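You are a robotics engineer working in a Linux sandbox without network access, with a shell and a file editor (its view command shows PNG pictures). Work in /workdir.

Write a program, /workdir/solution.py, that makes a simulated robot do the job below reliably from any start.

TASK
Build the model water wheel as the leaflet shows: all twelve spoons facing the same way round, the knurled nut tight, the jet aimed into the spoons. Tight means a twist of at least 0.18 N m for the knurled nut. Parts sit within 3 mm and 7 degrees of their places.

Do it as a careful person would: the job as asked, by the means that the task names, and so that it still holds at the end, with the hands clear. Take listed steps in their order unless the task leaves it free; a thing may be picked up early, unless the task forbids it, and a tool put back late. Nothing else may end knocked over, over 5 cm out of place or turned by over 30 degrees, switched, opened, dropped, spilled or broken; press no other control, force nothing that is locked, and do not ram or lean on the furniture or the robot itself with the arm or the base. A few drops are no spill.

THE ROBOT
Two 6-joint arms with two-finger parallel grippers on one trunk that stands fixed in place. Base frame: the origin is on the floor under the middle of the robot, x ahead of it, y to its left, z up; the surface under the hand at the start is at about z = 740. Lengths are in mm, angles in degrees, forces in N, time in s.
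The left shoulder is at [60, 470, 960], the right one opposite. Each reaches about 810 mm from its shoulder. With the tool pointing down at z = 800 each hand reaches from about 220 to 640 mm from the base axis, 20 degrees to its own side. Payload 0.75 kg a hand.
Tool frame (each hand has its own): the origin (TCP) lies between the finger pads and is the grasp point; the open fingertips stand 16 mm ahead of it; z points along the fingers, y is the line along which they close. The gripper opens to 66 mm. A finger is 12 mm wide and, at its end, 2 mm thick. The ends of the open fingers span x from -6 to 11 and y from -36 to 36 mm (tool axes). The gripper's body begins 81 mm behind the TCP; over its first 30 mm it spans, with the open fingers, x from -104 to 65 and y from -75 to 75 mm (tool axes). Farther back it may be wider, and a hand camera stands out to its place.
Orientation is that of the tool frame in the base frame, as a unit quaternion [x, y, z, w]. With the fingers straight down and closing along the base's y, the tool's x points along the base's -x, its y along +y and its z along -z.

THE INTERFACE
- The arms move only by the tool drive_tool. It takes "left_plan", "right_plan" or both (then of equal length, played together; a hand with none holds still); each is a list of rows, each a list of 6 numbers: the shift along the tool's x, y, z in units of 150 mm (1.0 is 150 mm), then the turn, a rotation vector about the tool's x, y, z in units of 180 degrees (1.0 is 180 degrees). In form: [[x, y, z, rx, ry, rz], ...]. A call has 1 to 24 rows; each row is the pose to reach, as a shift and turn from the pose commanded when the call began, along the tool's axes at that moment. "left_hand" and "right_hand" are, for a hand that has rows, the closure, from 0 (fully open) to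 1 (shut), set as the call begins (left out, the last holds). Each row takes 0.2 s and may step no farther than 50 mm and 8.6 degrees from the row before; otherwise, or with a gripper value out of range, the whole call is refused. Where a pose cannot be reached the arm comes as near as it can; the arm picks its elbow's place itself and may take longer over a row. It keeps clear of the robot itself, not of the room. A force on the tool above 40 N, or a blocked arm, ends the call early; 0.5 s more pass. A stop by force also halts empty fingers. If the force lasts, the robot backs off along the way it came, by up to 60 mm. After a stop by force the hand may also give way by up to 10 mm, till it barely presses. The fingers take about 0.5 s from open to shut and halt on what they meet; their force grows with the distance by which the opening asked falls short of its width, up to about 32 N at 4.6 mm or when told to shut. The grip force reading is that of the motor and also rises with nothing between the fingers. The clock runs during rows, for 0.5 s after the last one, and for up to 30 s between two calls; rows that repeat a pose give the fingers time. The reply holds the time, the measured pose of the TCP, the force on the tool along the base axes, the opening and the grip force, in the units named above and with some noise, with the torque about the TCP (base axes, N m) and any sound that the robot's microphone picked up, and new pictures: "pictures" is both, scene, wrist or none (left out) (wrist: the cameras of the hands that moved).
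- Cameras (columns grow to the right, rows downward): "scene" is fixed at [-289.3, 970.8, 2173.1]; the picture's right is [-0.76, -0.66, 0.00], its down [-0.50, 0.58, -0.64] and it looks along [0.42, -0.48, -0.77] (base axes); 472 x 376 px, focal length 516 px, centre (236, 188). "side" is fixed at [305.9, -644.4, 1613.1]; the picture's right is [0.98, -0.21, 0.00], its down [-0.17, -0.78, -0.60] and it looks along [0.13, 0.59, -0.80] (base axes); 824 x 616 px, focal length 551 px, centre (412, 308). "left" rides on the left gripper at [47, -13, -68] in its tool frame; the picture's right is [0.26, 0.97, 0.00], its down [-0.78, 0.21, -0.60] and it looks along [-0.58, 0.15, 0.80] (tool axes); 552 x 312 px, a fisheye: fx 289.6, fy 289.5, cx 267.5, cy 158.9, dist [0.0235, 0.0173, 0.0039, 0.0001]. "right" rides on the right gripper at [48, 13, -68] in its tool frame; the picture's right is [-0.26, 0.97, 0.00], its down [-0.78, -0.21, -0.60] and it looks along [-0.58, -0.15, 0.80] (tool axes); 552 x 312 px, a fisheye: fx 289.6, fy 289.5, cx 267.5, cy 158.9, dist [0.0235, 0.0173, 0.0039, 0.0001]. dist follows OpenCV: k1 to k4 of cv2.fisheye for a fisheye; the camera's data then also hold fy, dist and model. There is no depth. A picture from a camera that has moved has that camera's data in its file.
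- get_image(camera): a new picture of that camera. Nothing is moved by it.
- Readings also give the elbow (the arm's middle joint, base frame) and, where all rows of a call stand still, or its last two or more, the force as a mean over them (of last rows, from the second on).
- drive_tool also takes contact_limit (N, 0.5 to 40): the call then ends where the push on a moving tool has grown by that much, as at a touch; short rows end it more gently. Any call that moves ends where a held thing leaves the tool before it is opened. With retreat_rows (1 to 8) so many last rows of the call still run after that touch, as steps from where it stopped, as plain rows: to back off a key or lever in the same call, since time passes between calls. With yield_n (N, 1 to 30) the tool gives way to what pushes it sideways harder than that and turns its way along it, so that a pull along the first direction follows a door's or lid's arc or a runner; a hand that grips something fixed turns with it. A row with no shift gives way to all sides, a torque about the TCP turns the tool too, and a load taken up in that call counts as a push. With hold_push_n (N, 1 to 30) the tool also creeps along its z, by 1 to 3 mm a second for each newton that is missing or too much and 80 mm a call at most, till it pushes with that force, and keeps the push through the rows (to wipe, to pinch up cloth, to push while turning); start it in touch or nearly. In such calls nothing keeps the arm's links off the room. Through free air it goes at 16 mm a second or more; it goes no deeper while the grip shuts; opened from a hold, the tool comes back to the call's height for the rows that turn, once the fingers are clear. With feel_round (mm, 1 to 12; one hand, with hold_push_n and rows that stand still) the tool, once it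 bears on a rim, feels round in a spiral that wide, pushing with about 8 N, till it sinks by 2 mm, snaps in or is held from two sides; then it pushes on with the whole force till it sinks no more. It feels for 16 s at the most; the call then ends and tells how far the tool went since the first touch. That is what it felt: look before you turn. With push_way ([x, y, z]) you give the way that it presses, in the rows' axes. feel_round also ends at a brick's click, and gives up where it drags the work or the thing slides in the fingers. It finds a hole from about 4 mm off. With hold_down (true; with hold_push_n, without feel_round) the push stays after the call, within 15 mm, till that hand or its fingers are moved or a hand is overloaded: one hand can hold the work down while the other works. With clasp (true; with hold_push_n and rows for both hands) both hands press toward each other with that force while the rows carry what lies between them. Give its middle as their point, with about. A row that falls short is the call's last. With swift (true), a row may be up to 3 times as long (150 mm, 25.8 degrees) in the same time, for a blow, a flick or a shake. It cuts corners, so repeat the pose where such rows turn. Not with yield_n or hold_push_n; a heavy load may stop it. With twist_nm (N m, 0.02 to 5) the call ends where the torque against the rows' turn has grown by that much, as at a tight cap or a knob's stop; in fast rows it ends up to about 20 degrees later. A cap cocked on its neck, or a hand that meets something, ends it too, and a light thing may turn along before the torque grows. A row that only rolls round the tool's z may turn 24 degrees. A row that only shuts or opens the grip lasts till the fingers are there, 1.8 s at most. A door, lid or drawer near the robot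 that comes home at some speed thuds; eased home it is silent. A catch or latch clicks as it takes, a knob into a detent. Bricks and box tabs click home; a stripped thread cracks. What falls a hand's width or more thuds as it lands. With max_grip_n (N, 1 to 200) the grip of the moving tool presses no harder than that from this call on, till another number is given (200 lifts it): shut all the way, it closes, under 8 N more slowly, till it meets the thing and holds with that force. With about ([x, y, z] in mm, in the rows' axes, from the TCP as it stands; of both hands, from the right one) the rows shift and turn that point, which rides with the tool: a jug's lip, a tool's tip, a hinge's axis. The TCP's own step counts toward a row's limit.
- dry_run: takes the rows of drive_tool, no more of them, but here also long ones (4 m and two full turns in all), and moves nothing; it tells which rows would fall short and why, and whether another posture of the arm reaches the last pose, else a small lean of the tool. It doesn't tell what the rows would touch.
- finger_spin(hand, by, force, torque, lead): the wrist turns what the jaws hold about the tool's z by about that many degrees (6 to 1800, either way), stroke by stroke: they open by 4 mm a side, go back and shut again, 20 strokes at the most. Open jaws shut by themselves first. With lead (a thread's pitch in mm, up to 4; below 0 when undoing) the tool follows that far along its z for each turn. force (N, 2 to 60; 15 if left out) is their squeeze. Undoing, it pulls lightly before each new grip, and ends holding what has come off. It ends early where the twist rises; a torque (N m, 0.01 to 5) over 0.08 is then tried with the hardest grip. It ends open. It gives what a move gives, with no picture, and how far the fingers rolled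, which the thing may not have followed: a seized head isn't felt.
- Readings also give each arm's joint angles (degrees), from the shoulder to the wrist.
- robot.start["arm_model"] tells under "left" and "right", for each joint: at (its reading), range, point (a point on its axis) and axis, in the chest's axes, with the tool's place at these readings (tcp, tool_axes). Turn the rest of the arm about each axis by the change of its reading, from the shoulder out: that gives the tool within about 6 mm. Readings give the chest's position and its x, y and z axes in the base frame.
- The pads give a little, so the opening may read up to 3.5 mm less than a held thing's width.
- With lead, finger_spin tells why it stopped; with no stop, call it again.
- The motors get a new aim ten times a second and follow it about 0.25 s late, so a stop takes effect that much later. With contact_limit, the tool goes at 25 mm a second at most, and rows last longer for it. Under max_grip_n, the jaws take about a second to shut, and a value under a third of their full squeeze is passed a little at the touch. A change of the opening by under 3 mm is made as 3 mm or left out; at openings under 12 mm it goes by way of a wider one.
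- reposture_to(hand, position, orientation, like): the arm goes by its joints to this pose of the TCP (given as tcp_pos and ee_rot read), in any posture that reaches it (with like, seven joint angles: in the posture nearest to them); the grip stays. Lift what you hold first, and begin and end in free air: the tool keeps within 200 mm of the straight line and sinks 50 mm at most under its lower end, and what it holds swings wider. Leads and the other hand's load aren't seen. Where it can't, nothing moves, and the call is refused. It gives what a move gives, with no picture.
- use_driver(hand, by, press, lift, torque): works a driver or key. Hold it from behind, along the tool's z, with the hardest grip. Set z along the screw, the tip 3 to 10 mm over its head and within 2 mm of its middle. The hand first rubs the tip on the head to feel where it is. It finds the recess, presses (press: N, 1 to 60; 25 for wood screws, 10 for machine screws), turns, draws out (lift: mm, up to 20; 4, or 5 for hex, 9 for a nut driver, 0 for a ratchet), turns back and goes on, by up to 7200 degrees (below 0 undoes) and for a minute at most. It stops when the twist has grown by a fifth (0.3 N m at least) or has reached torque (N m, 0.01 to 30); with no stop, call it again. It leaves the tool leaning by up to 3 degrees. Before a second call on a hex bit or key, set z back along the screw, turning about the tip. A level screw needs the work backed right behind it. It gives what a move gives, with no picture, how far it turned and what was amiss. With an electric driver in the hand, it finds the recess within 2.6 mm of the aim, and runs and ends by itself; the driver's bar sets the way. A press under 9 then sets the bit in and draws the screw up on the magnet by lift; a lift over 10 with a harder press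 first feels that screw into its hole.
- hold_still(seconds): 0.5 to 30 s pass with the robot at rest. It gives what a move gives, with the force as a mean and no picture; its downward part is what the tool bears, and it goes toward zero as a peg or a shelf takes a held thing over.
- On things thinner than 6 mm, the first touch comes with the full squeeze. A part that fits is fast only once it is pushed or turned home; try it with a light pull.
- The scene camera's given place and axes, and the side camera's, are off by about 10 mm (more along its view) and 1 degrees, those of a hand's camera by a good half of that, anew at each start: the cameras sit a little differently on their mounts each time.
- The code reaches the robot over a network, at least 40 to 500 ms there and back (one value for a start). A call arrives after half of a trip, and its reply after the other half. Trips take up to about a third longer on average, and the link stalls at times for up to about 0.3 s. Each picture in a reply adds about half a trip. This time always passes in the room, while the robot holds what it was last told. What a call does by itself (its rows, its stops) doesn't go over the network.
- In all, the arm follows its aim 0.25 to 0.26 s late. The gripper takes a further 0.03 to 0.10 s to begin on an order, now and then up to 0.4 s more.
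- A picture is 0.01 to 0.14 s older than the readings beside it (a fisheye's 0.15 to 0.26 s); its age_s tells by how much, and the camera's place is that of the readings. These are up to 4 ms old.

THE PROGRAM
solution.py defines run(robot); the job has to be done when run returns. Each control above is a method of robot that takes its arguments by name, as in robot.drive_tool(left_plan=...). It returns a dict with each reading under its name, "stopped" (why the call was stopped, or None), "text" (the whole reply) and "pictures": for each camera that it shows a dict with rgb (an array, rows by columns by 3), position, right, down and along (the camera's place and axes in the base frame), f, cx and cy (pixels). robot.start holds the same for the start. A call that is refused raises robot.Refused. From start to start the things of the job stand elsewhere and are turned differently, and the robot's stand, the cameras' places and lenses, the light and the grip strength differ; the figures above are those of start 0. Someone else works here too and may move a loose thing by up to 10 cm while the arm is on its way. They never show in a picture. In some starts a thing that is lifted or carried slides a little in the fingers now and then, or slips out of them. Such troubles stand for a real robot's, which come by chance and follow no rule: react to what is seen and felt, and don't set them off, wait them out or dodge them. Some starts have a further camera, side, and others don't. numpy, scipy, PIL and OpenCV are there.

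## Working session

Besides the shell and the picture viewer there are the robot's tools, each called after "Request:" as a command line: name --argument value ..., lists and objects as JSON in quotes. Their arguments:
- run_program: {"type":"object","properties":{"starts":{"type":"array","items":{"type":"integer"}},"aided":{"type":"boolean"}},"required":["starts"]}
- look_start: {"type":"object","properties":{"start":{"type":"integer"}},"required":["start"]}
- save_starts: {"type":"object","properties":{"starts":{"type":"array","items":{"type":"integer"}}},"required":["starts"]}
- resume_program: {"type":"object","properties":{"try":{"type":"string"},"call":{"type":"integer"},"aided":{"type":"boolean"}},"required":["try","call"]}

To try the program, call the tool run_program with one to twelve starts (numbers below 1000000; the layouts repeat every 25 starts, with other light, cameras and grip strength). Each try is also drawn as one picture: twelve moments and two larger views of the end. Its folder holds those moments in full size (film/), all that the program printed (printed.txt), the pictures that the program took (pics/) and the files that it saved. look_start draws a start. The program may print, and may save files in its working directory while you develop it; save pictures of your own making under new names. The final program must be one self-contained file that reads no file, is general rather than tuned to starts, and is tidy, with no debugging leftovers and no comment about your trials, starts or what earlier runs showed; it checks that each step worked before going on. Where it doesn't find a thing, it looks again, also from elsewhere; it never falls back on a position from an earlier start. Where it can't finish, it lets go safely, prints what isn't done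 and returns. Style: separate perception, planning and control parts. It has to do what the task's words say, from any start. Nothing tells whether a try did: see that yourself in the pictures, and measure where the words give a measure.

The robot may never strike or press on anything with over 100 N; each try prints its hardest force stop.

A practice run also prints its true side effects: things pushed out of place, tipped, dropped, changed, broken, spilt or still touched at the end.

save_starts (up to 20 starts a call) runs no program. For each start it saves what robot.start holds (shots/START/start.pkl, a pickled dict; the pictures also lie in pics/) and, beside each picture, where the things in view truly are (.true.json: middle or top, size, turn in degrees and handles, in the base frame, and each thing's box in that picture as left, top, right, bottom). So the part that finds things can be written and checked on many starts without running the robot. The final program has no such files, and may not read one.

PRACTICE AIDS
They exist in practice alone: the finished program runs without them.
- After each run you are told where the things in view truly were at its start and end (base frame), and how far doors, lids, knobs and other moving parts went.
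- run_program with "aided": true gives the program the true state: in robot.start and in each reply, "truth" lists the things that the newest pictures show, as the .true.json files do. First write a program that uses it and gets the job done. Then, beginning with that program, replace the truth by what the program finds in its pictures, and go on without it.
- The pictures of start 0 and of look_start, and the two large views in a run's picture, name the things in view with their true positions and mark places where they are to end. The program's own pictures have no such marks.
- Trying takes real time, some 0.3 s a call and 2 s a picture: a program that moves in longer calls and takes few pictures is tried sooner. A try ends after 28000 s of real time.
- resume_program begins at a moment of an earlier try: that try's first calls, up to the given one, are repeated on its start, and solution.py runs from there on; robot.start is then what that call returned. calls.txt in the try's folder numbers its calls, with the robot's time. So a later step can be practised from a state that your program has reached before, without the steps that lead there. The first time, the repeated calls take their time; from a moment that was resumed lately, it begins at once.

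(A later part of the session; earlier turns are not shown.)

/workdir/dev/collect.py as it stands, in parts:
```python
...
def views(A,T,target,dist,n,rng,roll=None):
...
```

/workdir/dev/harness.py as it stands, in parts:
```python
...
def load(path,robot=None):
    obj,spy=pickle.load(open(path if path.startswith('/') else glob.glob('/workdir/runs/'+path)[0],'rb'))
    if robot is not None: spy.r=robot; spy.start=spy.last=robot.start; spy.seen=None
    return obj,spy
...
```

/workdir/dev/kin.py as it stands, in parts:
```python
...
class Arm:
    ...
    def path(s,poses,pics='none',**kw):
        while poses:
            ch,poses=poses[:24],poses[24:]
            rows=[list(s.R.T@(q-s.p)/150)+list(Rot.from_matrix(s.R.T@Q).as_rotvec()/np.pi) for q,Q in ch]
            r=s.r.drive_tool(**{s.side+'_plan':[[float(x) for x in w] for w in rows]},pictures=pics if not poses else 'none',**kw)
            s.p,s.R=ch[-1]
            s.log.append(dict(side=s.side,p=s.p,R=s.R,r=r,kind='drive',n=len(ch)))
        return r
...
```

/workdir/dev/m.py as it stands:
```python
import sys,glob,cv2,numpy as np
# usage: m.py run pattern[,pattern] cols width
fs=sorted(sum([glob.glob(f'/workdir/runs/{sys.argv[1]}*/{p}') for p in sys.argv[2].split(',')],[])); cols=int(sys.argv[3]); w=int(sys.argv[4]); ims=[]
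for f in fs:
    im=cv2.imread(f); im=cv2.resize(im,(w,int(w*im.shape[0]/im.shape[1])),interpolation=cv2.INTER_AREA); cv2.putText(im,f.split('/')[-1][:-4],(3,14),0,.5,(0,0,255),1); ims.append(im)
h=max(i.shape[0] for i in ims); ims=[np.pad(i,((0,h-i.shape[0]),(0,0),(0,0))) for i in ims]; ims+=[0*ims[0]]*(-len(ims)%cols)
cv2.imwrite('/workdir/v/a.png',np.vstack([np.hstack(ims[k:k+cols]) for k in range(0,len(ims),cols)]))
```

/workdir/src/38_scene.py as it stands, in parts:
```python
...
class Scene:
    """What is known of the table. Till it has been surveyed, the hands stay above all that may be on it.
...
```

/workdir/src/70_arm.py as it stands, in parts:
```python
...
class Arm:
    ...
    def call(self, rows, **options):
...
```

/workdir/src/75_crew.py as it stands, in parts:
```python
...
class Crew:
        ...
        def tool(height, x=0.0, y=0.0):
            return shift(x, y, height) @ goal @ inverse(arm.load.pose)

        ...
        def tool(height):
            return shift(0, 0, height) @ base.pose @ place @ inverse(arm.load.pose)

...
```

```bash
cd /workdir; grep -n -A70 "STEP 15" runs/022_start6/log.txt | cut -c1-170
```

```text
323:548 STEP 15 check the spoons
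324-554   base hub l 4 m 0.87 [ 0.1 -0.9 -1.6  0.4  0.5 -1.3] 1.5s
325-554   sits spoon l 4 m 0.86 [-0.9  0.3 -0.8 -0.8  3.7 -0.6] 0.1s
326-554   sits spoon l 4 m 0.75 [-1.1  0.1  0.3  0.3 -0.1  2.3] 0.1s
327-554   sits spoon l 4 m 0.82 [-1.   0.2 -1.  -1.3  3.2  0. ] 0.1s
328-554   sits spoon l 4 m 0.72 [-0.5 -0.2  0.4 -1.3  0.7  1.1] 0.1s
329-554   sits spoon l 4 m 0.79 [-0.1  0.3 -0.3  0.5  3.2 -0.5] 0.1s
330-554   sits spoon l 4 m 0.73 [-0.4  0.2 -0.3  0.  -0.9  1.4] 0.1s
331-554   sits spoon l 4 m 0.85 [-1.4 -0.4 -0.9 -2.9  3.6  0.1] 0.1s
332-554   sits spoon l 4 m 0.75 [ 0.   0.7  1.9 -0.7  3.6 -1.2] 0.1s
333-554   sits spoon l 4 m 0.88 [-0.2 -0.5 -0.5 -0.9  2.4 -0.7] 0.1s
334-554   sits spoon l 4 m 0.77 [ 0.1 -0.1  1.   0.6  2.7  1.1] 0.1s
335-554   sits spoon l 4 m 0.86 [-1.  -0.4 -1.  -1.8  3.3  0.4] 0.1s
336-554   sits spoon l 4 m 0.74 [ 0.1 -0.3  0.8  0.5  2.4  1. ] 0.1s
337-554   sits spoon l 4 m 0.89 [-0.4  0.  -0.7  1.2  3.4 -0.2] 0.1s
338-554   sits spoon l 4 m 0.76 [-0.   0.2  0.7 -0.   1.9  0.3] 0.1s
339-554   sits spoon l 4 m 0.84 [ 0.2  0.7  0.1  2.6  1.  -1.3] 0.1s
340-554   sits spoon l 4 m 0.83 [ 0.6 -0.1 -0.6  1.8 -1.4 -0.4] 0.1s
341-554   sits spoon l 4 m 0.84 [-0.2 -0.1 -0.4  2.3  3.  -0.2] 0.1s
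342-554   sits spoon l 4 m 0.75 [ 0.  -0.1  0.1  0.2  0.3 -0.2] 0.1s
343-554   sits spoon l 4 m 0.83 [-0.2  0.3  0.3  1.7  2.2 -0.4] 0.1s
344-554   sits spoon l 4 m 0.77 [-0.2 -0.  -0.3 -0.  -1.3  0.7] 0.1s
345-554   sits spoon l 4 m 0.88 [-0.4  0.7 -0.2  2.9  0.3 -2.5] 0.1s
346-554   sits spoon l 4 m 0.83 [ 0.6 -0.2 -1.1  1.  -3.  -0.3] 0.1s
347-554   sits spoon l 4 m 0.89 [-0.8 -0.5 -0.8  1.   2.5  1. ] 0.1s
348-554   sits spoon l 4 m 0.72 [ 0.3  0.  -0.4  0.5 -1.6  1.6] 0.1s
349-554 STEP 16 fit the cover
350-554   way from_table 2.0 R:w48l30 0.0s
351-554   chose cover [ 389.3 -428.6  756.1]
352-559   base hub r 2 m 0.96 [ 0.3  0.8 -0.2 -0.1  0.3 -0.1] 0.7s
353-561   loose cover r 2 m 1.23 [ 0.3 -0.4  0.   0.4  0.5  0. ] 0.1s
354-561   way from_table 2.1 R:w48l30 0.0s
355-564   loose cover r 3 m 1.17 [-0.2 -0.1  0.7 -0.4  0.2 -0. ] 0.1s
356-567   reach [ 0.   0.1  0.2 -0.1  0.  -0.2]
357-568   shut r gap 46.90 of 47.60
358-569   held cover r 1 m 1.09 [ 0.1  0.2 -0.6 -0.  -0.5  0.2] 0.0s
359-569   way from_hand 1.0 R:w48l30 0.0s
360-571   held cover r 1 m 1.16 [-0.1 -0.  -0.5  0.2 -0.8  0.2] 0.0s
361-571   base hub r 3 m 1.02 [-0.4  0.1  0.3 -0.   0.1 -0.1] 0.1s
362-571 TROUBLE the hub is not where it was
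363-580   held cover r 1 m 0.99 [-0.5  0.1  0.  -0.1 -0.4  0.2] 0.0s
364-580   way from_hand 1.0 R:w48l30 0.0s
365-584   held cover r 1 m 1.15 [-0.1  0.  -0.5  0.  -0.6  0.2] 0.0s
366-584   base hub r 1 m 0.00 [0. 0. 0. 0. 0. 0.] 0.0s
367-584 TROUBLE the hub is not where it was
368-593   held cover r 1 m 0.98 [-0.5  0.1  0.  -0.3 -0.3  0.2] 0.0s
369-593   way from_hand 1.0 R:w48l30 0.0s
370-597   held cover r 1 m 1.16 [-0.1  0.  -0.5 -0.1 -0.6  0.2] 0.0s
371-597   base hub r 1 m 0.00 [0. 0. 0. 0. 0. 0.] 0.0s
372-597 TROUBLE the hub is not where it was
373-606   held cover r 1 m 0.99 [-0.5  0.1  0.  -0.4 -0.3  0.2] 0.0s
374-606   way from_hand 1.0 R:w48l30 0.0s
375-610   held cover r 1 m 1.17 [-0.1  0.  -0.5 -0.2 -0.6  0.2] 0.0s
376-610   base hub r 1 m 0.00 [0. 0. 0. 0. 0. 0.] 0.0s
377-610 TROUBLE the hub is not where it was
378-619   held cover r 1 m 1.00 [-0.6  0.1  0.1 -0.6 -0.3  0.2] 0.0s
379-619   way from_hand 1.0 R:w48l29 0.0s
380-623   held cover r 1 m 1.16 [-0.1  0.  -0.5 -0.3 -0.5  0.2] 0.0s
381-623   base hub r 1 m 0.04 [0. 0. 0. 0. 0. 0.] 0.0s
382-623 TROUBLE the hub is not where it was
383-632   held cover r 1 m 0.99 [-0.6  0.1  0.1 -0.7 -0.3  0.2] 0.0s
384-632   way from_hand 1.0 R:w48l29 0.0s
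385-636   held cover r 1 m 1.16 [-0.1 -0.  -0.5 -0.5 -0.5  0.2] 0.0s
386-636   base hub r 1 m 0.00 [0. 0. 0. 0. 0. 0.] 0.0s
387-636 TROUBLE the hub is not where it was
388-645   held cover r 1 m 0.98 [-0.6  0.   0.1 -0.8 -0.2  0.2] 0.0s
389-645   way from_hand 1.1 R:w48l29 0.0s
390-649   held cover r 1 m 1.16 [-0.1 -0.  -0.5 -0.6 -0.4  0.1] 0.0s
391-649   base hub r 1 m 0.00 [0. 0. 0. 0. 0. 0.] 0.0s
392-649 TROUBLE the hub is not where it was
393-658   held cover r 1 m 0.99 [-0.6  0.1  0.1 -0.9 -0.1  0.2] 0.0s
```

```bash
cd /workdir; for s in 2 4 6 18; do tail -n1 runs/022_start$s/log.txt; done; grep -n -B7 -A3 "slid" runs/022_start6/log.txt | cut -c1-150 | sed -n 12,60p;  sed -n '/STEP 13/,$p' runs/022_start2/log.txt | cut -c1-230 | head -110
```

```text
688 END cpu 122s wall 2603s mem 485MB
704 END cpu 114s wall 2923s mem 489MB
704 END cpu 105s wall 2481s mem 599MB
690 END cpu 89s wall 2391s mem 486MB
--
216-355   way from_table 8.0 L:E+x9l0cr > R:F-x31l-30cr 0.4s
217-357   loose spoon l 3 m 0.87 [0.2 0.3 0.3 2.9 0.3 0.7] 0.1s
218-361   reach [-0.1  0.4 -0.2 -0.   0.1  0. ]
219-362   shut l gap 14.70 of 13.80
220-363   held spoon l 1 m 0.80 [ 0.4 -0.3  2.7 -0.8  0.4 -2.5] 0.0s
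221-363   way from_hand 6.9 L:E+x9l-2cr > R:F-x31l-30cr 0.1s
222-366   held spoon l 1 m 0.81 [-1.7  1.4  2.1 -2.2  0.4 -2.4] 0.0s
223:366 TROUBLE the spoon has slid in the hand
224-368   held spoon l 1 m 0.88 [ 0.9 -0.9 -0.3 -2.1 -0.7  0.5] 0.0s
225-368   way from_hand 7.0 L:E+x8l-2cr > R:F-x31l-30cr 0.1s
226-370   held spoon l 1 m 0.79 [ 1.3 -1.5 -0.4 -2.3 -1.2  0.6] 1.3s
--
248-421   way from_table 8.4 L:E+x4l0cb > R:F-x31l-30cr 0.2s
249-423   loose spoon l 3 m 0.90 [-0.2  0.   0.2 -2.9 -0.6  0.2] 0.1s
250-426   reach [-0.5  0.2 -0.3 -0.  -0.2  0.2]
251-427   shut l gap 14.50 of 13.80
252-428   held spoon l 1 m 0.88 [ 0.2 -0.8  1.9  0.2 -0.  -0.1] 0.0s
253-428   way from_hand 6.6 L:E+x3l-0cb > R:F-x31l-30cr 0.1s
254-430   held spoon l 1 m 0.91 [-0.5  2.6  2.1 -4.6  0.7 -3.5] 0.0s
255:430 TROUBLE the spoon has slid in the hand
256-432   held spoon l 1 m 0.95 [ 0.   0.3  0.3 -2.2 -0.2 -0.7] 0.0s
257-432   way from_hand 6.7 L:E+x3l-4cb > R:F-x31l-30cr 0.1s
258-434   held spoon l 1 m 0.96 [-0.   0.3  0.4 -2.3 -0.2 -0.7] 0.0s
425 STEP 13 fit spoon 11
425   way from_table 9.0 L:E-x4l30cb > R:F-x31l-15cr 0.3s
425   chose spoon [349.5 383.5 756. ]
425   turn_wheel -30
428   base hub r 2 m 0.85 [-0.1  0.8  0.1 -0.2  0.1  0.5] 0.6s
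432   reach [ 0.3  0.1  0.4 -0.1  0.3  0. ]
433   shut r gap 23.10 of 23.60
439   base hub r 2 m 0.82 [-0.9 -0.1 -0.1  0.2 -0.1  5.9] 0.6s
444   loose spoon l 2 m 1.03 [-0.2  0.3  0.   0.9 -0.7  1.1] 0.1s
444   way from_table 9.7 L:E-x4l45cb > R:F-x31l-15cr 0.3s
446   loose spoon l 3 m 1.02 [-0.3 -0.1 -0.2  0.1 -0.4 -0.3] 0.1s
448   reach [ 0.3  0.4  0.  -0.  -0.  -0.1]
449   shut l gap 14.30 of 13.80
450   held spoon l 1 m 1.09 [-0.2 -0.  -1.9  0.1 -0.1 -2.8] 0.0s
450   way from_hand 5.8 L:E-x4l48cb > R:F-x31l-15cr 0.1s
453   held spoon l 1 m 0.89 [-0.3 -0.2 -0.7 -0.1  0.2 -1.6] 0.0s
456   pass_over spoon r 1 m 0.90 [-0.2  1.2  0.9 -0.4 -0.3 -3. ] 0.0s
458   reach [-0.1 -0.1 -0.7  0.  -0.   0.2]
459   shut r gap 4.90 of 6.10
464   held spoon r 1 m 0.95 [-1.  -0.6  1.  -2.  -1.8  0.2] 0.0s
464   way from_hand 0.8 R:F-x31l-17cr 0.0s
465   held spoon r 1 m 0.81 [ 1.   0.2 -1.3 -2.3  1.   0.2] 0.0s
465   base hub r 3 m 1.01 [ 0.3  0.   0.2  0.   0.  -0.2] 0.1s
466   held spoon r 1 m 0.85 [ 0.6  0.2  0.1 -4.4 -4.3  1. ] 0.0s
466   base hub r 4 m 1.02 [-0.1  0.   0.1  0.   0.1 -0. ] 0.2s
470   lower -0.8,-1.1,14.9 -0.6,-0.4,10.7 -0.9,-0.6,4.4 -1.0,-0.4,0.0
472   sits spoon r 1 m 0.72 [-0.2  0.3  1.2 -0.9  0.6 -1.1] 0.0s
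472   sits spoon r 1 m 0.93 [ 0.4  0.1  0.1  0.3 -1.1 -0. ] 0.0s
475   base hub r 2 m 0.81 [-0.2  0.3 -0.8  0.2  0.2 -0.4] 0.5s
475   sits spoon r 2 m 0.84 [ 0.8 -0.5  1.4 -0.6  3.2  0.8] 0.1s
475   sits spoon r 2 m 0.98 [-0.2 -0.1  0.3  1.5 -0.9  1. ] 0.1s
475   loose spoon r 2 m 0.85 [ 0.9 -0.3  0.7 -0.8  5.2  0.2] 0.1s
475 TROUBLE the spoon is not in its place
475   way from_table 11.8 R:F+x38l-30cb > L:F-x27l-15cr 0.5s
475   chose spoon [392.4 -65.5 797.4]
475   turn_wheel -120
480   base hub l 2 m 0.88 [-0.2 -1.3  1.1  0.1  0.   0.3] 0.6s
486   reach [ 0.6  0.7  0.2 -0.1 -0.   0.2]
487   shut l gap 22.40 of 23.60
494   base hub l 2 m 0.85 [ 0.5  1.1 -0.2  0.1  0.   4.6] 0.6s
498   loose spoon r 2 m 0.21 [ 2.2 -3.1 -1.7 -1.7  5.  -0.8] 0.1s
498 TROUBLE the spoon is not where it was
502   find spoon   1s
502   find spoon   1s
502   find spoon 0.75 [432.6  28.2 793.6] 1s
502   way from_table 12.0 L:F+x38l-15cr > R:F-x27l-15cr 0.4s
502   chose spoon [432.6  28.2 793.6]
505   loose spoon l 2 m 0.93 [ 0.1 -4.6  1.5  8.3  8.5 -3.6] 0.1s
505   way from_table 11.6 L:F+x38l-15cb > R:F-x27l-15cr 0.2s
507   loose spoon l 3 m 0.96 [-0.5 -0.2  0.8  0.2 -0.7  0.8] 0.1s
511   reach [-1.2  0.9 -0.5 -0.1 -0.4 -0.2]
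512   shut l gap 5.50 of 6.10
513   held spoon l 1 m 0.96 [-0.3  0.7  3.1 -0.   1.   1.6] 0.0s
513   way from_hand 11.9 L:F+x37l-16cb > R:E-x15l15cb > L:F-x31l-30cr 5.4s
517   held spoon l 1 m 1.02 [ 0.9  0.7  0.2 -0.8  0.8  0.2] 0.0s
519   pass_over spoon r 1 m 1.09 [-1.8 -2.6 -1.2  0.3 -2.4 -0. ] 0.0s
521   reach [-0.5  0.4 -0.6 -0.  -0.2 -0. ]
522   shut r gap 14.30 of 13.80
528   held spoon r 1 m 0.84 [-0.7  0.4 -1.9  0.4 -0.8 -5.1] 0.0s
528   way from_hand 6.8 R:E-x16l20cb > L:F-x31l-30cr 0.1s
532   held spoon r 1 m 0.89 [ 1.3  0.5 -0.9  0.3 -1.1 -3.1] 0.0s
534   pass_over spoon l 1 m 1.00 [ 0.2 -1.3  2.9  0.6 -0.6  2.8] 0.0s
538   reach [ 0.3  0.2 -0.4  0.   0.   0.3]
539   shut l gap 4.90 of 6.10
545   held spoon l 1 m 1.01 [1.1 0.5 0.7 0.4 1.5 0.4] 0.0s
545   way from_hand 1.3 L:F-x31l-28cr 0.0s
546   held spoon l 1 m 0.92 [ 0.  -0.4  0.7 -0.5  1.7  0.5] 0.0s
546   base hub l 1 m 0.95 [-0.9 -1.  -0.1  0.  -0.   0.2] 0.0s
547   held spoon l 1 m 0.95 [-0.4 -0.5  0.6  2.2  2.9  1. ] 0.0s
547   base hub l 2 m 1.00 [ 0.   0.2 -0.   0.  -0.   0.4] 0.1s
552   lower 0.3,-0.0,14.2 -1.5,-0.4,14.4 o-0.9,-0.2,10.2 -1.1,-0.7,5.4 -1.1,-1.0,0.1
554   sits spoon l 1 m 1.13 [ 1.9  1.1  0.3 -0.8  1.  -0.3] 0.0s
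554   sits spoon l 1 m 0.90 [-0.1  0.1  0.5 -0.8  0.1 -0.1] 0.0s
554 STEP 14 fit spoon 12
554   way from_table 24.1 L:E+x20l0cb > R:F-x36l-30cr 0.2s
554   chose spoon [502.3 395.8 750.2]
557   loose spoon l 2 m 0.97 [ 0.2  0.4 -1.5 -0.5  0.2  0.6] 0.1s
557   way from_table NONE 0.0s
560 TROUBLE the right arm finds no place to look from
563   loose spoon l 3 m 0.96 [ 0.5 -0.4 -0.   1.5 -0.  -0.6] 0.1s
563 TROUBLE the hands cannot get at the spoon
566   loose spoon l 3 m 0.92 [-0.9  0.7 -0.  -0.3  0.1  0.4] 0.1s
566 TROUBLE the hands cannot get at the spoon
569   loose spoon l 3 m 0.98 [ 0.  -0.3  1.2 -0.5 -0.1 -0.1] 0.1s
569 TROUBLE the hands cannot get at the spoon
569   way from_table 29.0 L:E+x37l0cr > R:E-x9l0cb > L:F-x31l-15cr 5.8s
569   chose spoon [502.2 396.2 749.8]
569   turn_wheel -30
572   base hub r 2 m 0.84 [ 1.4  0.3 -0.6  0.3  0.  -0.6] 0.6s
576   reach [-0.4  0.   0.3 -0.1  0.1  0.1]
577   shut r gap 22.80 of 23.60
585   base hub l 2 m 0.77 [-1.1  0.1  2.6 -0.2 -0.2  6.7] 4.6s
588   loose spoon l 2 m 0.99 [ 0.4 -0.6  0.2  0.4 -0.7 -0.6] 0.1s
588   way from_table 30.4 L:E+x37l0cb > R:E-x15l15cb > L:F-x31l-30cr 5.7s
591   loose spoon l 3 m 0.97 [ 0.   0.1 -0.3 -0.6 -0.1  0.1] 0.1s
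595   reach [0.9 0.7 1.5 0.1 0.2 0. ]
596   shut l gap 14.00 of 13.80
597   held spoon l 1 m 0.92 [-0.1 -0.6  0.  -0.3  0.6 -3. ] 0.0s
597   way from_hand 14.7 L:E+x37l-3cb > R:E-x15l15cb > L:F-x31l-30cr 5.5s
599   held spoon l 1 m 0.87 [  0.8  -4.9   3.2 179.6   1.7  -1.9] 1.8s
599 TROUBLE the spoon has slid in the hand
601   held spoon l 1 m 0.88 [-0.2  0.3 -0.3  0.3  0.1 -0.1] 0.0s
601   way from_hand 15.0 L:E-x39l1cb > R:E+x15l15cb > L:F-x31l-30cr 5.6s
604   held spoon l 1 m 1.07 [-0.   1.8 -0.2 -0.4  0.2  1.4] 0.0s
606   pass_over spoon r 1 m 1.07 [-2.3  2.4 -0.3  0.9  0.7 -0.5] 0.0s
610   reach [ 1.8 -0.8 -0.4  0.3  0.6  0.2]
611   shut r gap 14.40 of 13.80
617   held spoon r 1 m 0.97 [-0.6  2.1  0.4  0.5  1.   2. ] 0.0s
617   way from_hand 8.3 R:E+x14l17cb > L:F-x31l-30cr 0.1s
620   held spoon r 1 m 0.90 [ 0.6 -0.1 -1.3  0.8  1.2 -1. ] 0.0s
```

```bash
cd /workdir; sed -n '/^620/,$p' runs/022_start2/log.txt | cut -c1-260 | grep -v "no free way" | tail -n 32;  echo ======; sed -n '/STEP 13/,$p' runs/022_start4/log.txt | cut -c1-260 | head -48
```

```text
659   pass_over spoon l 1 m 0.95 [-0.8 -1.5  3.3  3.5  0.3  3.1] 0.0s
662   reach [-0.2 -0.4  0.3  0.2  0.1 -0. ]
663   shut l gap 6.20 of 6.10
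669   held spoon l 1 m 0.99 [ 0.1  0.8  0.8  0.9  2.5 -1. ] 0.0s
669   way from_hand 4.0 L:F-x35l-27cr 0.0s
673   held spoon l 1 m 0.94 [-0.4 -0.4  0.6  1.1  2.8 -1. ] 0.0s
673   base hub l 1 m 0.88 [ 0.2 -0.7 -0.4 -0.   0.   0.3] 0.0s
674   held spoon l 1 m 0.97 [-0.2 -0.3  0.1  1.2  2.1 -0.7] 0.0s
674   base hub l 2 m 1.01 [-0.   0.1 -0.4 -0.  -0.   0. ] 0.1s
681   lower -8.0,2.5,15.0 -8.1,3.4,16.1 o-7.9,2.7,8.3 o-8.2,5.6,14.7 o-8.0,4.4,8.5 o-8.0,3.7,7.8 o-8.1,3.6,7.9
682 TROUBLE the spoon does not go into its place
684   held spoon l 1 m 0.87 [-0.1 -0.3  1.   0.5 10.4  0.5] 0.0s
684   way from_hand NONE 0.0s
684   put_down
686   held spoon l 1 m 0.88 [-0.1 -0.1  0.3  0.6  1.6  0.1] 0.0s
686   way from_hand NONE 0.0s
686   put_down
688   held spoon l 1 m 0.88 [-0.1 -0.1  0.2  0.7  1.6  0.1] 0.0s
688   way from_hand NONE 0.0s
688   put_down
688 FAILED fit spoon 12
688   put_down
688   put_down
688   put_down
688   put_down
688   put_down
688   put_down
688   put_down
688   put_down
688   put_down
688   put_down
688 END cpu 122s wall 2603s mem 485MB
======
545 STEP 13 fit spoon 11
545   way from_table 11.5 L:E+x14l-15cb > R:F-x31l-30cr 0.2s
545   chose spoon [387.5  68.2 751.7]
545   turn_wheel 60
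548   base hub r 2 m 0.85 [ 1.4  0.6 -1.8  0.4  0.2  0.2] 0.7s
555   reach [-0.9 -0.1 -0.4  0.2 -0.1 -0.1]
556   shut r gap 23.50 of 23.60
562   base hub r 2 m 0.80 [-2.2 -1.2  1.6  0.3 -0.2  3.9] 0.7s
568   loose spoon l 2 m 1.05 [ 0.3  0.1  0.8  2.9 -1.2  0.3] 0.1s
568   way from_table 11.3 L:E+x14l-15cb > R:F-x31l-30cr 0.2s
571   loose spoon l 3 m 1.03 [-0.1 -0.2 -0.4 -2.1  1.   0. ] 0.1s
574   reach [-0.  -0.1 -0.1 -0.   0.3 -0. ]
575   shut l gap 13.90 of 13.80
576   held spoon l 1 m 1.03 [ 0.  -0.4 -1.1 -1.   0.3  0.9] 0.0s
576   way from_hand 8.4 L:E+x14l-14cb > R:F-x36l-15cr 0.1s
578   held spoon l 1 m 1.04 [-0.6  0.2  0.8 -0.7 -1.2  0.2] 0.0s
580   pass_over spoon r 1 m 1.06 [-1.3  0.6  1.2 -1.1  0.1 -1.8] 0.0s
582   reach [-0.3 -0.1 -0.3  0.2 -0.   0.1]
583   shut r gap 5.40 of 6.10
588   held spoon r 1 m 0.96 [-0.8 -0.4  1.3 -3.4  1.1  1.4] 0.0s
588   way from_hand 2.2 R:F-x36l-14cr 0.0s
589   held spoon r 1 m 1.04 [-0.4  0.2  2.3 -3.1  2.6  1.5] 0.0s
589   base hub r 3 m 0.99 [-0.  -0.3 -0.1  0.   0.1  0.5] 0.2s
590   held spoon r 1 m 1.00 [-0.2  0.   0.7 -1.1  3.5  1.4] 0.0s
590   base hub r 4 m 0.96 [ 0.1 -0.1 -0.   0.1  0.1 -0. ] 0.2s
595   lower -2.9,-1.9,20.9 -2.0,-2.6,14.7 o-2.2,-1.9,14.6 o-0.9,-0.6,14.5 o-1.5,-1.5,14.6
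596 TROUBLE the spoon does not go into its place
598   held spoon r 1 m 1.02 [-0.4 -0.1  2.  -1.1  4.8  1.5] 0.0s
598   way from_hand 2.4 R:F-x36l-10cr 0.0s
599   held spoon r 1 m 0.99 [-0.5 -0.1  1.4 -0.8  3.6  1.5] 0.0s
599   base hub r 1 m 0.74 [ 0.7  2.1 -0.   0.1 -0.   2.3] 0.1s
600   held spoon r 1 m 0.94 [-0.4 -0.1  2.3 -1.3  5.3  1.4] 0.0s
600   base hub r 2 m 0.70 [ 0.  -0.2 -0.1  0.   0.  -0.5] 0.1s
605   lower 0.5,0.2,17.1 -2.1,-3.2,16.3 o-2.0,-1.9,16.1 o-1.2,-1.0,15.2 o-1.5,-1.4,15.1
606 TROUBLE the spoon does not go into its place
608   held spoon r 1 m 0.98 [-0.3 -0.1  2.2 -0.8  8.7  1.5] 0.0s
608   way from_hand 2.9 R:F-x37l-6cr 0.0s
609   held spoon r 1 m 0.98 [ 0.  -0.1  0.2  0.   0.4  0. ] 0.0s
609   base hub r 1 m 0.73 [ 0.1 -1.3  0.3 -0.   0.  -2.5] 0.0s
610   held spoon r 1 m 0.92 [-0.2 -0.  -0.5  0.3 -0.6  0.2] 0.0s
610   base hub r 2 m 1.00 [-0.5 -0.4 -0.4  0.  -0.1 -5.6] 0.1s
615   lower -0.1,0.5,15.6 -0.4,-1.4,14.9 o-0.9,-2.3,15.1 o-1.1,-1.4,15.2 o-2.0,-2.1,14.6
616 TROUBLE the spoon does not go into its place
618   held spoon r 1 m 0.96 [-0.2  0.  -0.5  0.1  0.3  0.1] 0.0s
618   way from_hand 2.9 R:F-x36l-6cr 0.0s
619   held spoon r 1 m 0.89 [-0.2 -0.  -0.5  0.7  0.6  0.1] 0.0s
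619   base hub r 1 m 0.75 [ 0.1 -0.2 -0.3  0.  -0.   1.1] 0.0s
620   held spoon r 1 m 0.93 [-0.2 -0.  -0.4  0.4  0.3  0.1] 0.0s
```

```bash
cd /workdir; sed -n '/STEP 13/,$p' runs/022_start18/log.txt | cut -c1-260 | head -60; grep -h "base hub" runs/022_start*/log.txt | awk '{gsub(/[\[\]]/," "); if ($13>3||$13<-3) print}' | head -40
```

```text
562 STEP 13 fit spoon 11
562   way from_table 8.2 L:E+x4l-15cb > R:F-x31l-15cr 0.3s
562   chose spoon [584.4 404.  755.8]
562   turn_wheel -30
565   base hub r 2 m 0.93 [-0.4 -0.8  0.9 -0.3  0.  -0.2] 0.6s
570   reach [-0.4 -0.   0.   0.1 -0.   0. ]
571   shut r gap 23.10 of 23.60
578   base hub r 2 m 0.94 [-0.3  0.  -1.8 -0.3  0.1  7.4] 0.6s
583   loose spoon l 2 m 1.08 [ 0.7 -0.5  1.8 -6.3  0.3 -0.7] 0.1s
583   way from_table 9.2 L:E+x9l-15cb > R:F-x31l-30cr 0.2s
585   loose spoon l 3 m 1.07 [-0.1  0.1  0.1 -1.9 -0.2 -1.3] 0.1s
587   reach [-0.4  0.4  0.5 -0.1  0.   0. ]
588   shut l gap 14.70 of 13.80
589   held spoon l 1 m 0.94 [-1.   0.1  0.6  2.   0.  -1. ] 0.0s
589   way from_hand 7.5 L:E+x8l-16cb > R:F-x31l-30cr 0.1s
591   held spoon l 1 m 0.88 [-0.8  0.2  0.9  3.3  0.2 -1.5] 0.0s
593   pass_over spoon r 1 m 1.09 [ 2.2 -0.7 -0.4  2.7  0.1  2.3] 0.0s
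596   reach [-0.8  0.1 -0.1 -0.2 -0.1  0.1]
597   shut r gap 5.10 of 6.10
602   held spoon r 1 m 1.04 [ 0.   0.  -0.  -0.4  0.9  0.1] 0.0s
602   way from_hand 1.8 R:F-x31l-29cr 0.0s
604   held spoon r 1 m 0.84 [ 0.1 -0.1  0.6 -0.6  0.8  0.2] 0.0s
604   base hub r 3 m 1.02 [-0.2  0.1  0.4  0.1  0.1 -0.1] 0.1s
605   held spoon r 1 m 0.88 [ 0.1 -0.3  0.8 -1.4  2.7  0. ] 0.0s
605   base hub r 4 m 1.02 [ 0.1  0.1  0.   0.1  0.  -0. ] 0.2s
610   lower 1.9,1.3,17.9 0.8,2.2,17.3 o4.1,3.2,17.7 o3.9,2.7,17.7 o4.0,4.2,18.1
611 TROUBLE the spoon does not go into its place
613   held spoon r 1 m 0.90 [ 0.  -0.3  0.8 -1.4  2.7  0.1] 0.0s
613   way from_hand 1.7 R:F-x31l-27cr 0.0s
614   held spoon r 1 m 0.86 [ 0.1 -0.1  0.4 -0.6  2.4  0.1] 0.0s
614   base hub r 1 m 0.93 [ 0.1  0.1  0.   0.  -0.  -0. ] 0.0s
615   held spoon r 1 m 0.90 [ 0.  -0.3  0.7 -1.7  3.1 -0. ] 0.0s
615   base hub r 2 m 0.90 [-0.6 -0.1  0.1  0.  -0.  -0. ] 0.1s
620   lower 8.3,0.8,16.5 7.3,1.5,15.6 o20.2,17.3,36.3 o20.6,16.6,34.6 o21.1,16.5,34.5
621 TROUBLE the spoon does not go into its place
623   held spoon r 1 m 0.90 [-0.1 -0.1  0.5 -1.6  3.3  0.1] 0.0s
623   way from_hand 1.4 R:F-x31l-27cr 0.0s
624   held spoon r 1 m 0.93 [-0.   0.   0.1 -1.   3.1  0.2] 0.0s
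624   base hub r 1 m 0.90 [-0.1  0.2  0.2 -0.   0.   0. ] 0.0s
625   held spoon r 1 m 0.86 [-0.1  0.1  0.2 -1.4  2.1  0.3] 0.0s
625   base hub r 2 m 0.93 [-0.  -0.  -0.1 -0.  -0.  -0. ] 0.1s
631   lower o71.6,1.6,20.2 72.5,1.7,14.0 o206.5,74.2,119.6 o205.7,74.0,120.8 o205.8,74.1,120.2
633 TROUBLE the spoon does not go into its place
635   held spoon r 1 m 0.89 [ 0.   0.1 -0.  -0.8  2.2  0.2] 0.0s
635   way from_hand 1.2 R:F-x31l-28cr 0.0s
636   held spoon r 1 m 0.90 [-0.   0.   0.1 -0.9  3.2  0.1] 0.0s
636   base hub r 1 m 0.83 [-0.1  0.2  0.   0.   0.  -0. ] 0.0s
638   held spoon r 1 m 0.89 [ 0.   0.1  0.  -0.5  2.7  0.2] 0.0s
638   base hub r 2 m 0.83 [ 0.   0.1 -0.  -0.  -0.  -0. ] 0.0s
638 TROUBLE the hub is not where it was
646   held spoon r 1 m 1.04 [-0.   0.  -0.6 -0.6  1.3  0.3] 0.0s
646   way from_hand NONE 0.2s
646   put_down
660 TROUBLE the spoon has to be taken anew
662   way from_table 1.6 R:F-x25l-15cr 0.0s
662   chose spoon [ 530.9 -280.3  762. ]
662   turn_wheel -30
666   base hub l 2 m 0.78 [ 1.6 -0.5 -0.8 -0.2 -0.  -0.2] 1.6s
672   reach [-2.8 -1.2 25.2  0.1  0.2  0.2]
672 TROUBLE the left arm cannot reach that
183   base hub l 2 m 1.01  -1.1  0.1 -0.8 -0.4  0.4 -3.4  0.2s
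467   base hub l 2 m 0.88   0.5 -0.9 -2.7  0.2 -0.3  9.9  0.5s
578   base hub r 2 m 0.94  -0.3  0.  -1.8 -0.3  0.1  7.4  0.6s
439   base hub r 2 m 0.82  -0.9 -0.1 -0.1  0.2 -0.1  5.9  0.6s
494   base hub l 2 m 0.85   0.5  1.1 -0.2  0.1  0.   4.6  0.6s
585   base hub l 2 m 0.77  -1.1  0.1  2.6 -0.2 -0.2  6.7  4.6s
227   base hub l 2 m 0.83   1.7  0.6 -0.4 -0.2 -0.1 -9.3  0.3s
454   base hub r 1 m 0.99  -1.   0.9  0.2  0.   0.1  3.1  0.0s
562   base hub r 2 m 0.80  -2.2 -1.2  1.6  0.3 -0.2  3.9  0.7s
610   base hub r 2 m 1.00  -0.5 -0.4 -0.4  0.  -0.1 -5.6  0.1s
144   base hub l 2 m 0.98   -0.4  -1.4  -0.4   0.   -0.1 -21.2  0.5s
296   base hub l 2 m 0.94   0.7  0.3  0.4 -0.2 -0.3 10.3  0.4s
```

```bash
cd /workdir; ls runs/022_start18 | grep -v "^o0" | head -40; sed -n '604,634p' runs/022_start18/calls.txt | cut -c1-260
```

```text
calls.txt
ck_1.pkl
ck_10.pkl
ck_11.pkl
ck_12.pkl
ck_13.pkl
ck_2.pkl
ck_3.pkl
ck_4.pkl
ck_5.pkl
ck_6.pkl
ck_7.pkl
ck_8.pkl
ck_9.pkl
film
film.png
log.txt
pics
printed.txt
refits.pkl
solution.py
truth219.pkl
truth224.pkl
truth229.pkl
truth234.pkl
truth239.pkl
truth244.pkl
truth249.pkl
truth258.pkl
truth278.pkl
truth449.pkl
truth472.pkl
truth611.pkl
truth621.pkl
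truth633.pkl
truth638.pkl
truth660.pkl
truth672.pkl
truth677.pkl
truth681.pkl
604 1625.7 s drive_tool
605 1628.2 s drive_tool
606 1630.8 s drive_tool
607 1633.3 s drive_tool
608 1637.3 s drive_tool
609 1641.4 s drive_tool
610 1645.4 s drive_tool
611 1647.5 s drive_tool
612 1648.6 s hold_still
613 1648.7 s get_image
614 1650.5 s drive_tool
615 1653.2 s drive_tool
616 1655.7 s drive_tool
617 1657.7 s drive_tool
618 1661.8 s drive_tool
619 1665.8 s drive_tool
620 1669.9 s drive_tool
621 1671.8 s drive_tool
622 1672.9 s hold_still
623 1673.0 s get_image
624 1674.8 s drive_tool
625 1678.8 s drive_tool
626 1682.3 s drive_tool
627 1685.3 s drive_tool
628 1687.6 s drive_tool
629 1692.0 s drive_tool
630 1696.1 s drive_tool
631 1700.1 s drive_tool
632 1703.4 s drive_tool
633 1706.5 s drive_tool
634 1707.6 s hold_still
```

```bash
cd /workdir; python3 dev/m.py 022_start18 "o0605_base*,o0615_base*,o0625_base*,o0635_held*" 2 700; python3 - <<'E'
import sys; sys.path[:0]=['/workdir/dev']
from main import *
f=open('runs/022_start18/refits.pkl','rb')
while True:
    try: n,tag,views,thing,sd,others,pivot,fd=pickle.load(f)
    except EOFError: break
    if 600<n<640 and tag=='held': print(n,views[-1].joints,views[-1].tool[:3,3])
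E
```

```text
602 [  55.69   39.17   73.94   32.85   29.8  -140.25] [368.47  86.28 885.27]
604 [30.46 51.49 55.91 32.56 63.01 98.64] [522.31 -86.95 834.72]
605 [30.4  52.46 56.38 32.9  61.8  98.23] [522.74 -87.67 822.87]
613 [30.53 50.9  56.47 30.79 61.19 99.66] [528.55 -89.65 835.85]
614 [30.59 50.41 56.66 30.54 61.64 99.92] [527.08 -90.17 839.36]
615 [30.55 52.08 55.87 30.68 62.92 99.38] [522.98 -91.64 826.12]
623 [28.53 48.49 61.29 32.16 57.27 96.32] [ 538.18 -107.86  837.15]
624 [28.62 46.92 59.76 31.02 60.18 98.54] [ 537.67 -107.42  859.29]
625 [28.44 49.8  59.36 30.57 62.65 96.54] [ 527.7  -114.53  830.32]
635 [15.11 42.84 72.76 41.83 53.49 79.28] [ 578.87 -218.25  846.53]
636 [15.1  36.73 63.29 36.33 68.72 89.73] [ 573.17 -217.47  947.83]
638 [ 9.97 42.84 68.37 31.03 69.74 78.35] [ 562.48 -285.56  853.18]
```

View /workdir/v/a.png

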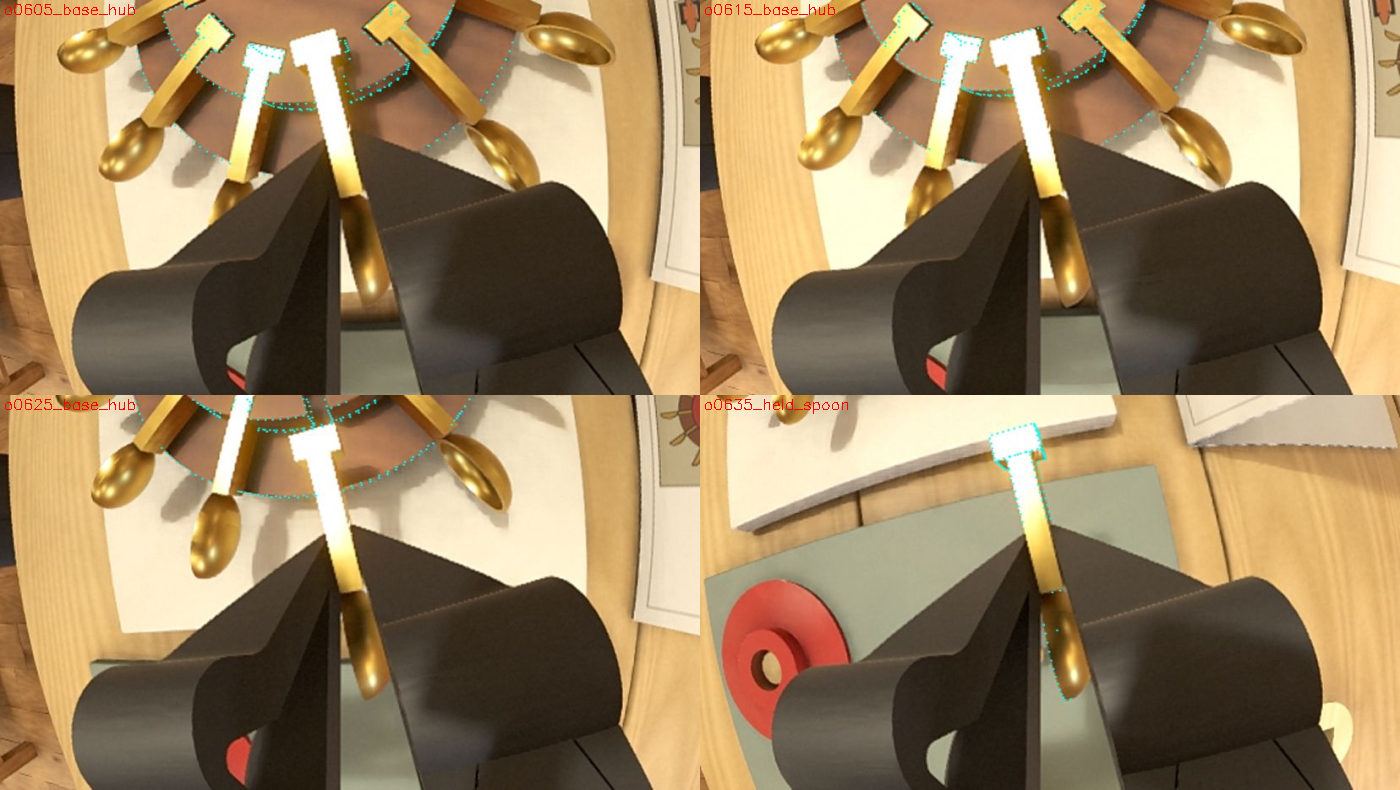

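```bash
cd /workdir
sed -n '/STEP 7/,/STEP 8/p' runs/022_start18/log.txt | cut -c1-160 | head -30; mkdir -p /tmp/mm; rm -f /tmp/mm/*; cp runs/022_start6/o0087_held* runs/022_start6/o0090_held* runs/022_start6/o0124_held* runs/022_start6/o0571_base* runs/022_start18/o0219_pass* runs/022_start18/o0217_held* /tmp/mm/ ; ls runs/022_start18/o02[01]*; sed -i "s#/workdir/runs/{sys.argv\[1\]}\*/{p}#{'/tmp/mm' if sys.argv[1]=='mm' else '/workdir/runs/'+sys.argv[1]+'*'}/{p}#; s#glob.glob(f'{'#glob.glob(f\"{'#; s#/{p}')#/{p}\")#" dev/m.py; python3 dev/m.py mm "*.jpg" 2 640
```

```text
202 STEP 7 fit spoon 5
202   way from_table 7.5 L:E-x5l15cr > R:F-x31l-15cr 1.0s
202   chose spoon [486.1 435.6 755.2]
206   loose spoon l 2 m 1.01 [ 0.6 -0.5  0.9  3.1  0.4  0.5] 0.1s
206   way from_table 7.5 L:E-x9l15cb > R:F-x31l-15cr 0.9s
208   loose spoon l 3 m 1.03 [-0.2  0.1 -0.2 -1.   0.3 -0.1] 0.1s
212   reach [ 0.3  0.4  0.1 -0.1  0.1 -0.2]
213   shut l gap 14.40 of 13.80
214   held spoon l 1 m 1.02 [-0.4  1.7  2.9 -1.3 -0.4  3.7] 0.0s
214   way from_hand 6.4 L:E-x8l11cb > R:F-x31l-15cr 0.1s
217   held spoon l 1 m 1.00 [ 1.2  0.7  0.5 -0.2  0.1  2.4] 0.0s
219   pass_over spoon r 1 m 0.48 [-3.4  0.4 -1.5  0.3 -0.1 -0.7] 0.0s
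219 TROUBLE the right hand cannot make out the spoon
221   held spoon l 1 m 1.00 [ 1.3  0.7  0.5 -0.   0.2  2.3] 0.0s
221   way from_hand 6.4 L:E-x8l9cb > R:F-x31l-15cr 0.1s
223   held spoon l 1 m 1.03 [2.  0.6 0.6 0.1 0.4 1.7] 0.0s
224   pass_over spoon r 1 m 0.47 [-3.  -0.1  0.4 -0.4 -0.3 -0.3] 0.0s
224 TROUBLE the right hand cannot make out the spoon
226   held spoon l 1 m 1.00 [ 1.6  0.7  0.5 -0.1  0.3  2.4] 0.0s
226   way from_hand 6.4 L:E-x7l9cb > R:F-x31l-15cr 0.1s
228   held spoon l 1 m 1.03 [1.9 0.8 0.6 0.  0.4 2.6] 0.0s
229   pass_over spoon r 1 m 0.47 [-3.1  0.1 -0.4  0.  -0.3  0.5] 0.0s
229 TROUBLE the right hand cannot make out the spoon
231   held spoon l 1 m 1.04 [ 2.3  0.7  0.7 -0.   0.6  1.9] 0.0s
231   way from_hand 6.4 L:E-x7l9cb > R:F-x31l-15cr 0.1s
233   held spoon l 1 m 1.00 [2.1 0.6 0.6 0.2 0.4 1.5] 0.0s
234   pass_over spoon r 1 m 0.50 [-3.2 -0.1 -0.5 -0.6 -0.1  0.5] 0.0s
234 TROUBLE the right hand cannot make out the spoon
236   held spoon l 1 m 1.02 [ 1.5  0.6  0.5 -0.1  0.2  1.5] 0.0s
236   way from_hand 6.4 L:E-x7l10cb > R:F-x31l-15cr 0.1s
runs/022_start18/o0202_sits_spoon.jpg
runs/022_start18/o0206_loose_spoon.jpg
runs/022_start18/o0208_loose_spoon.jpg
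runs/022_start18/o0214_held_spoon.jpg
runs/022_start18/o0217_held_spoon.jpg
runs/022_start18/o0219_pass_over_spoon.jpg
```

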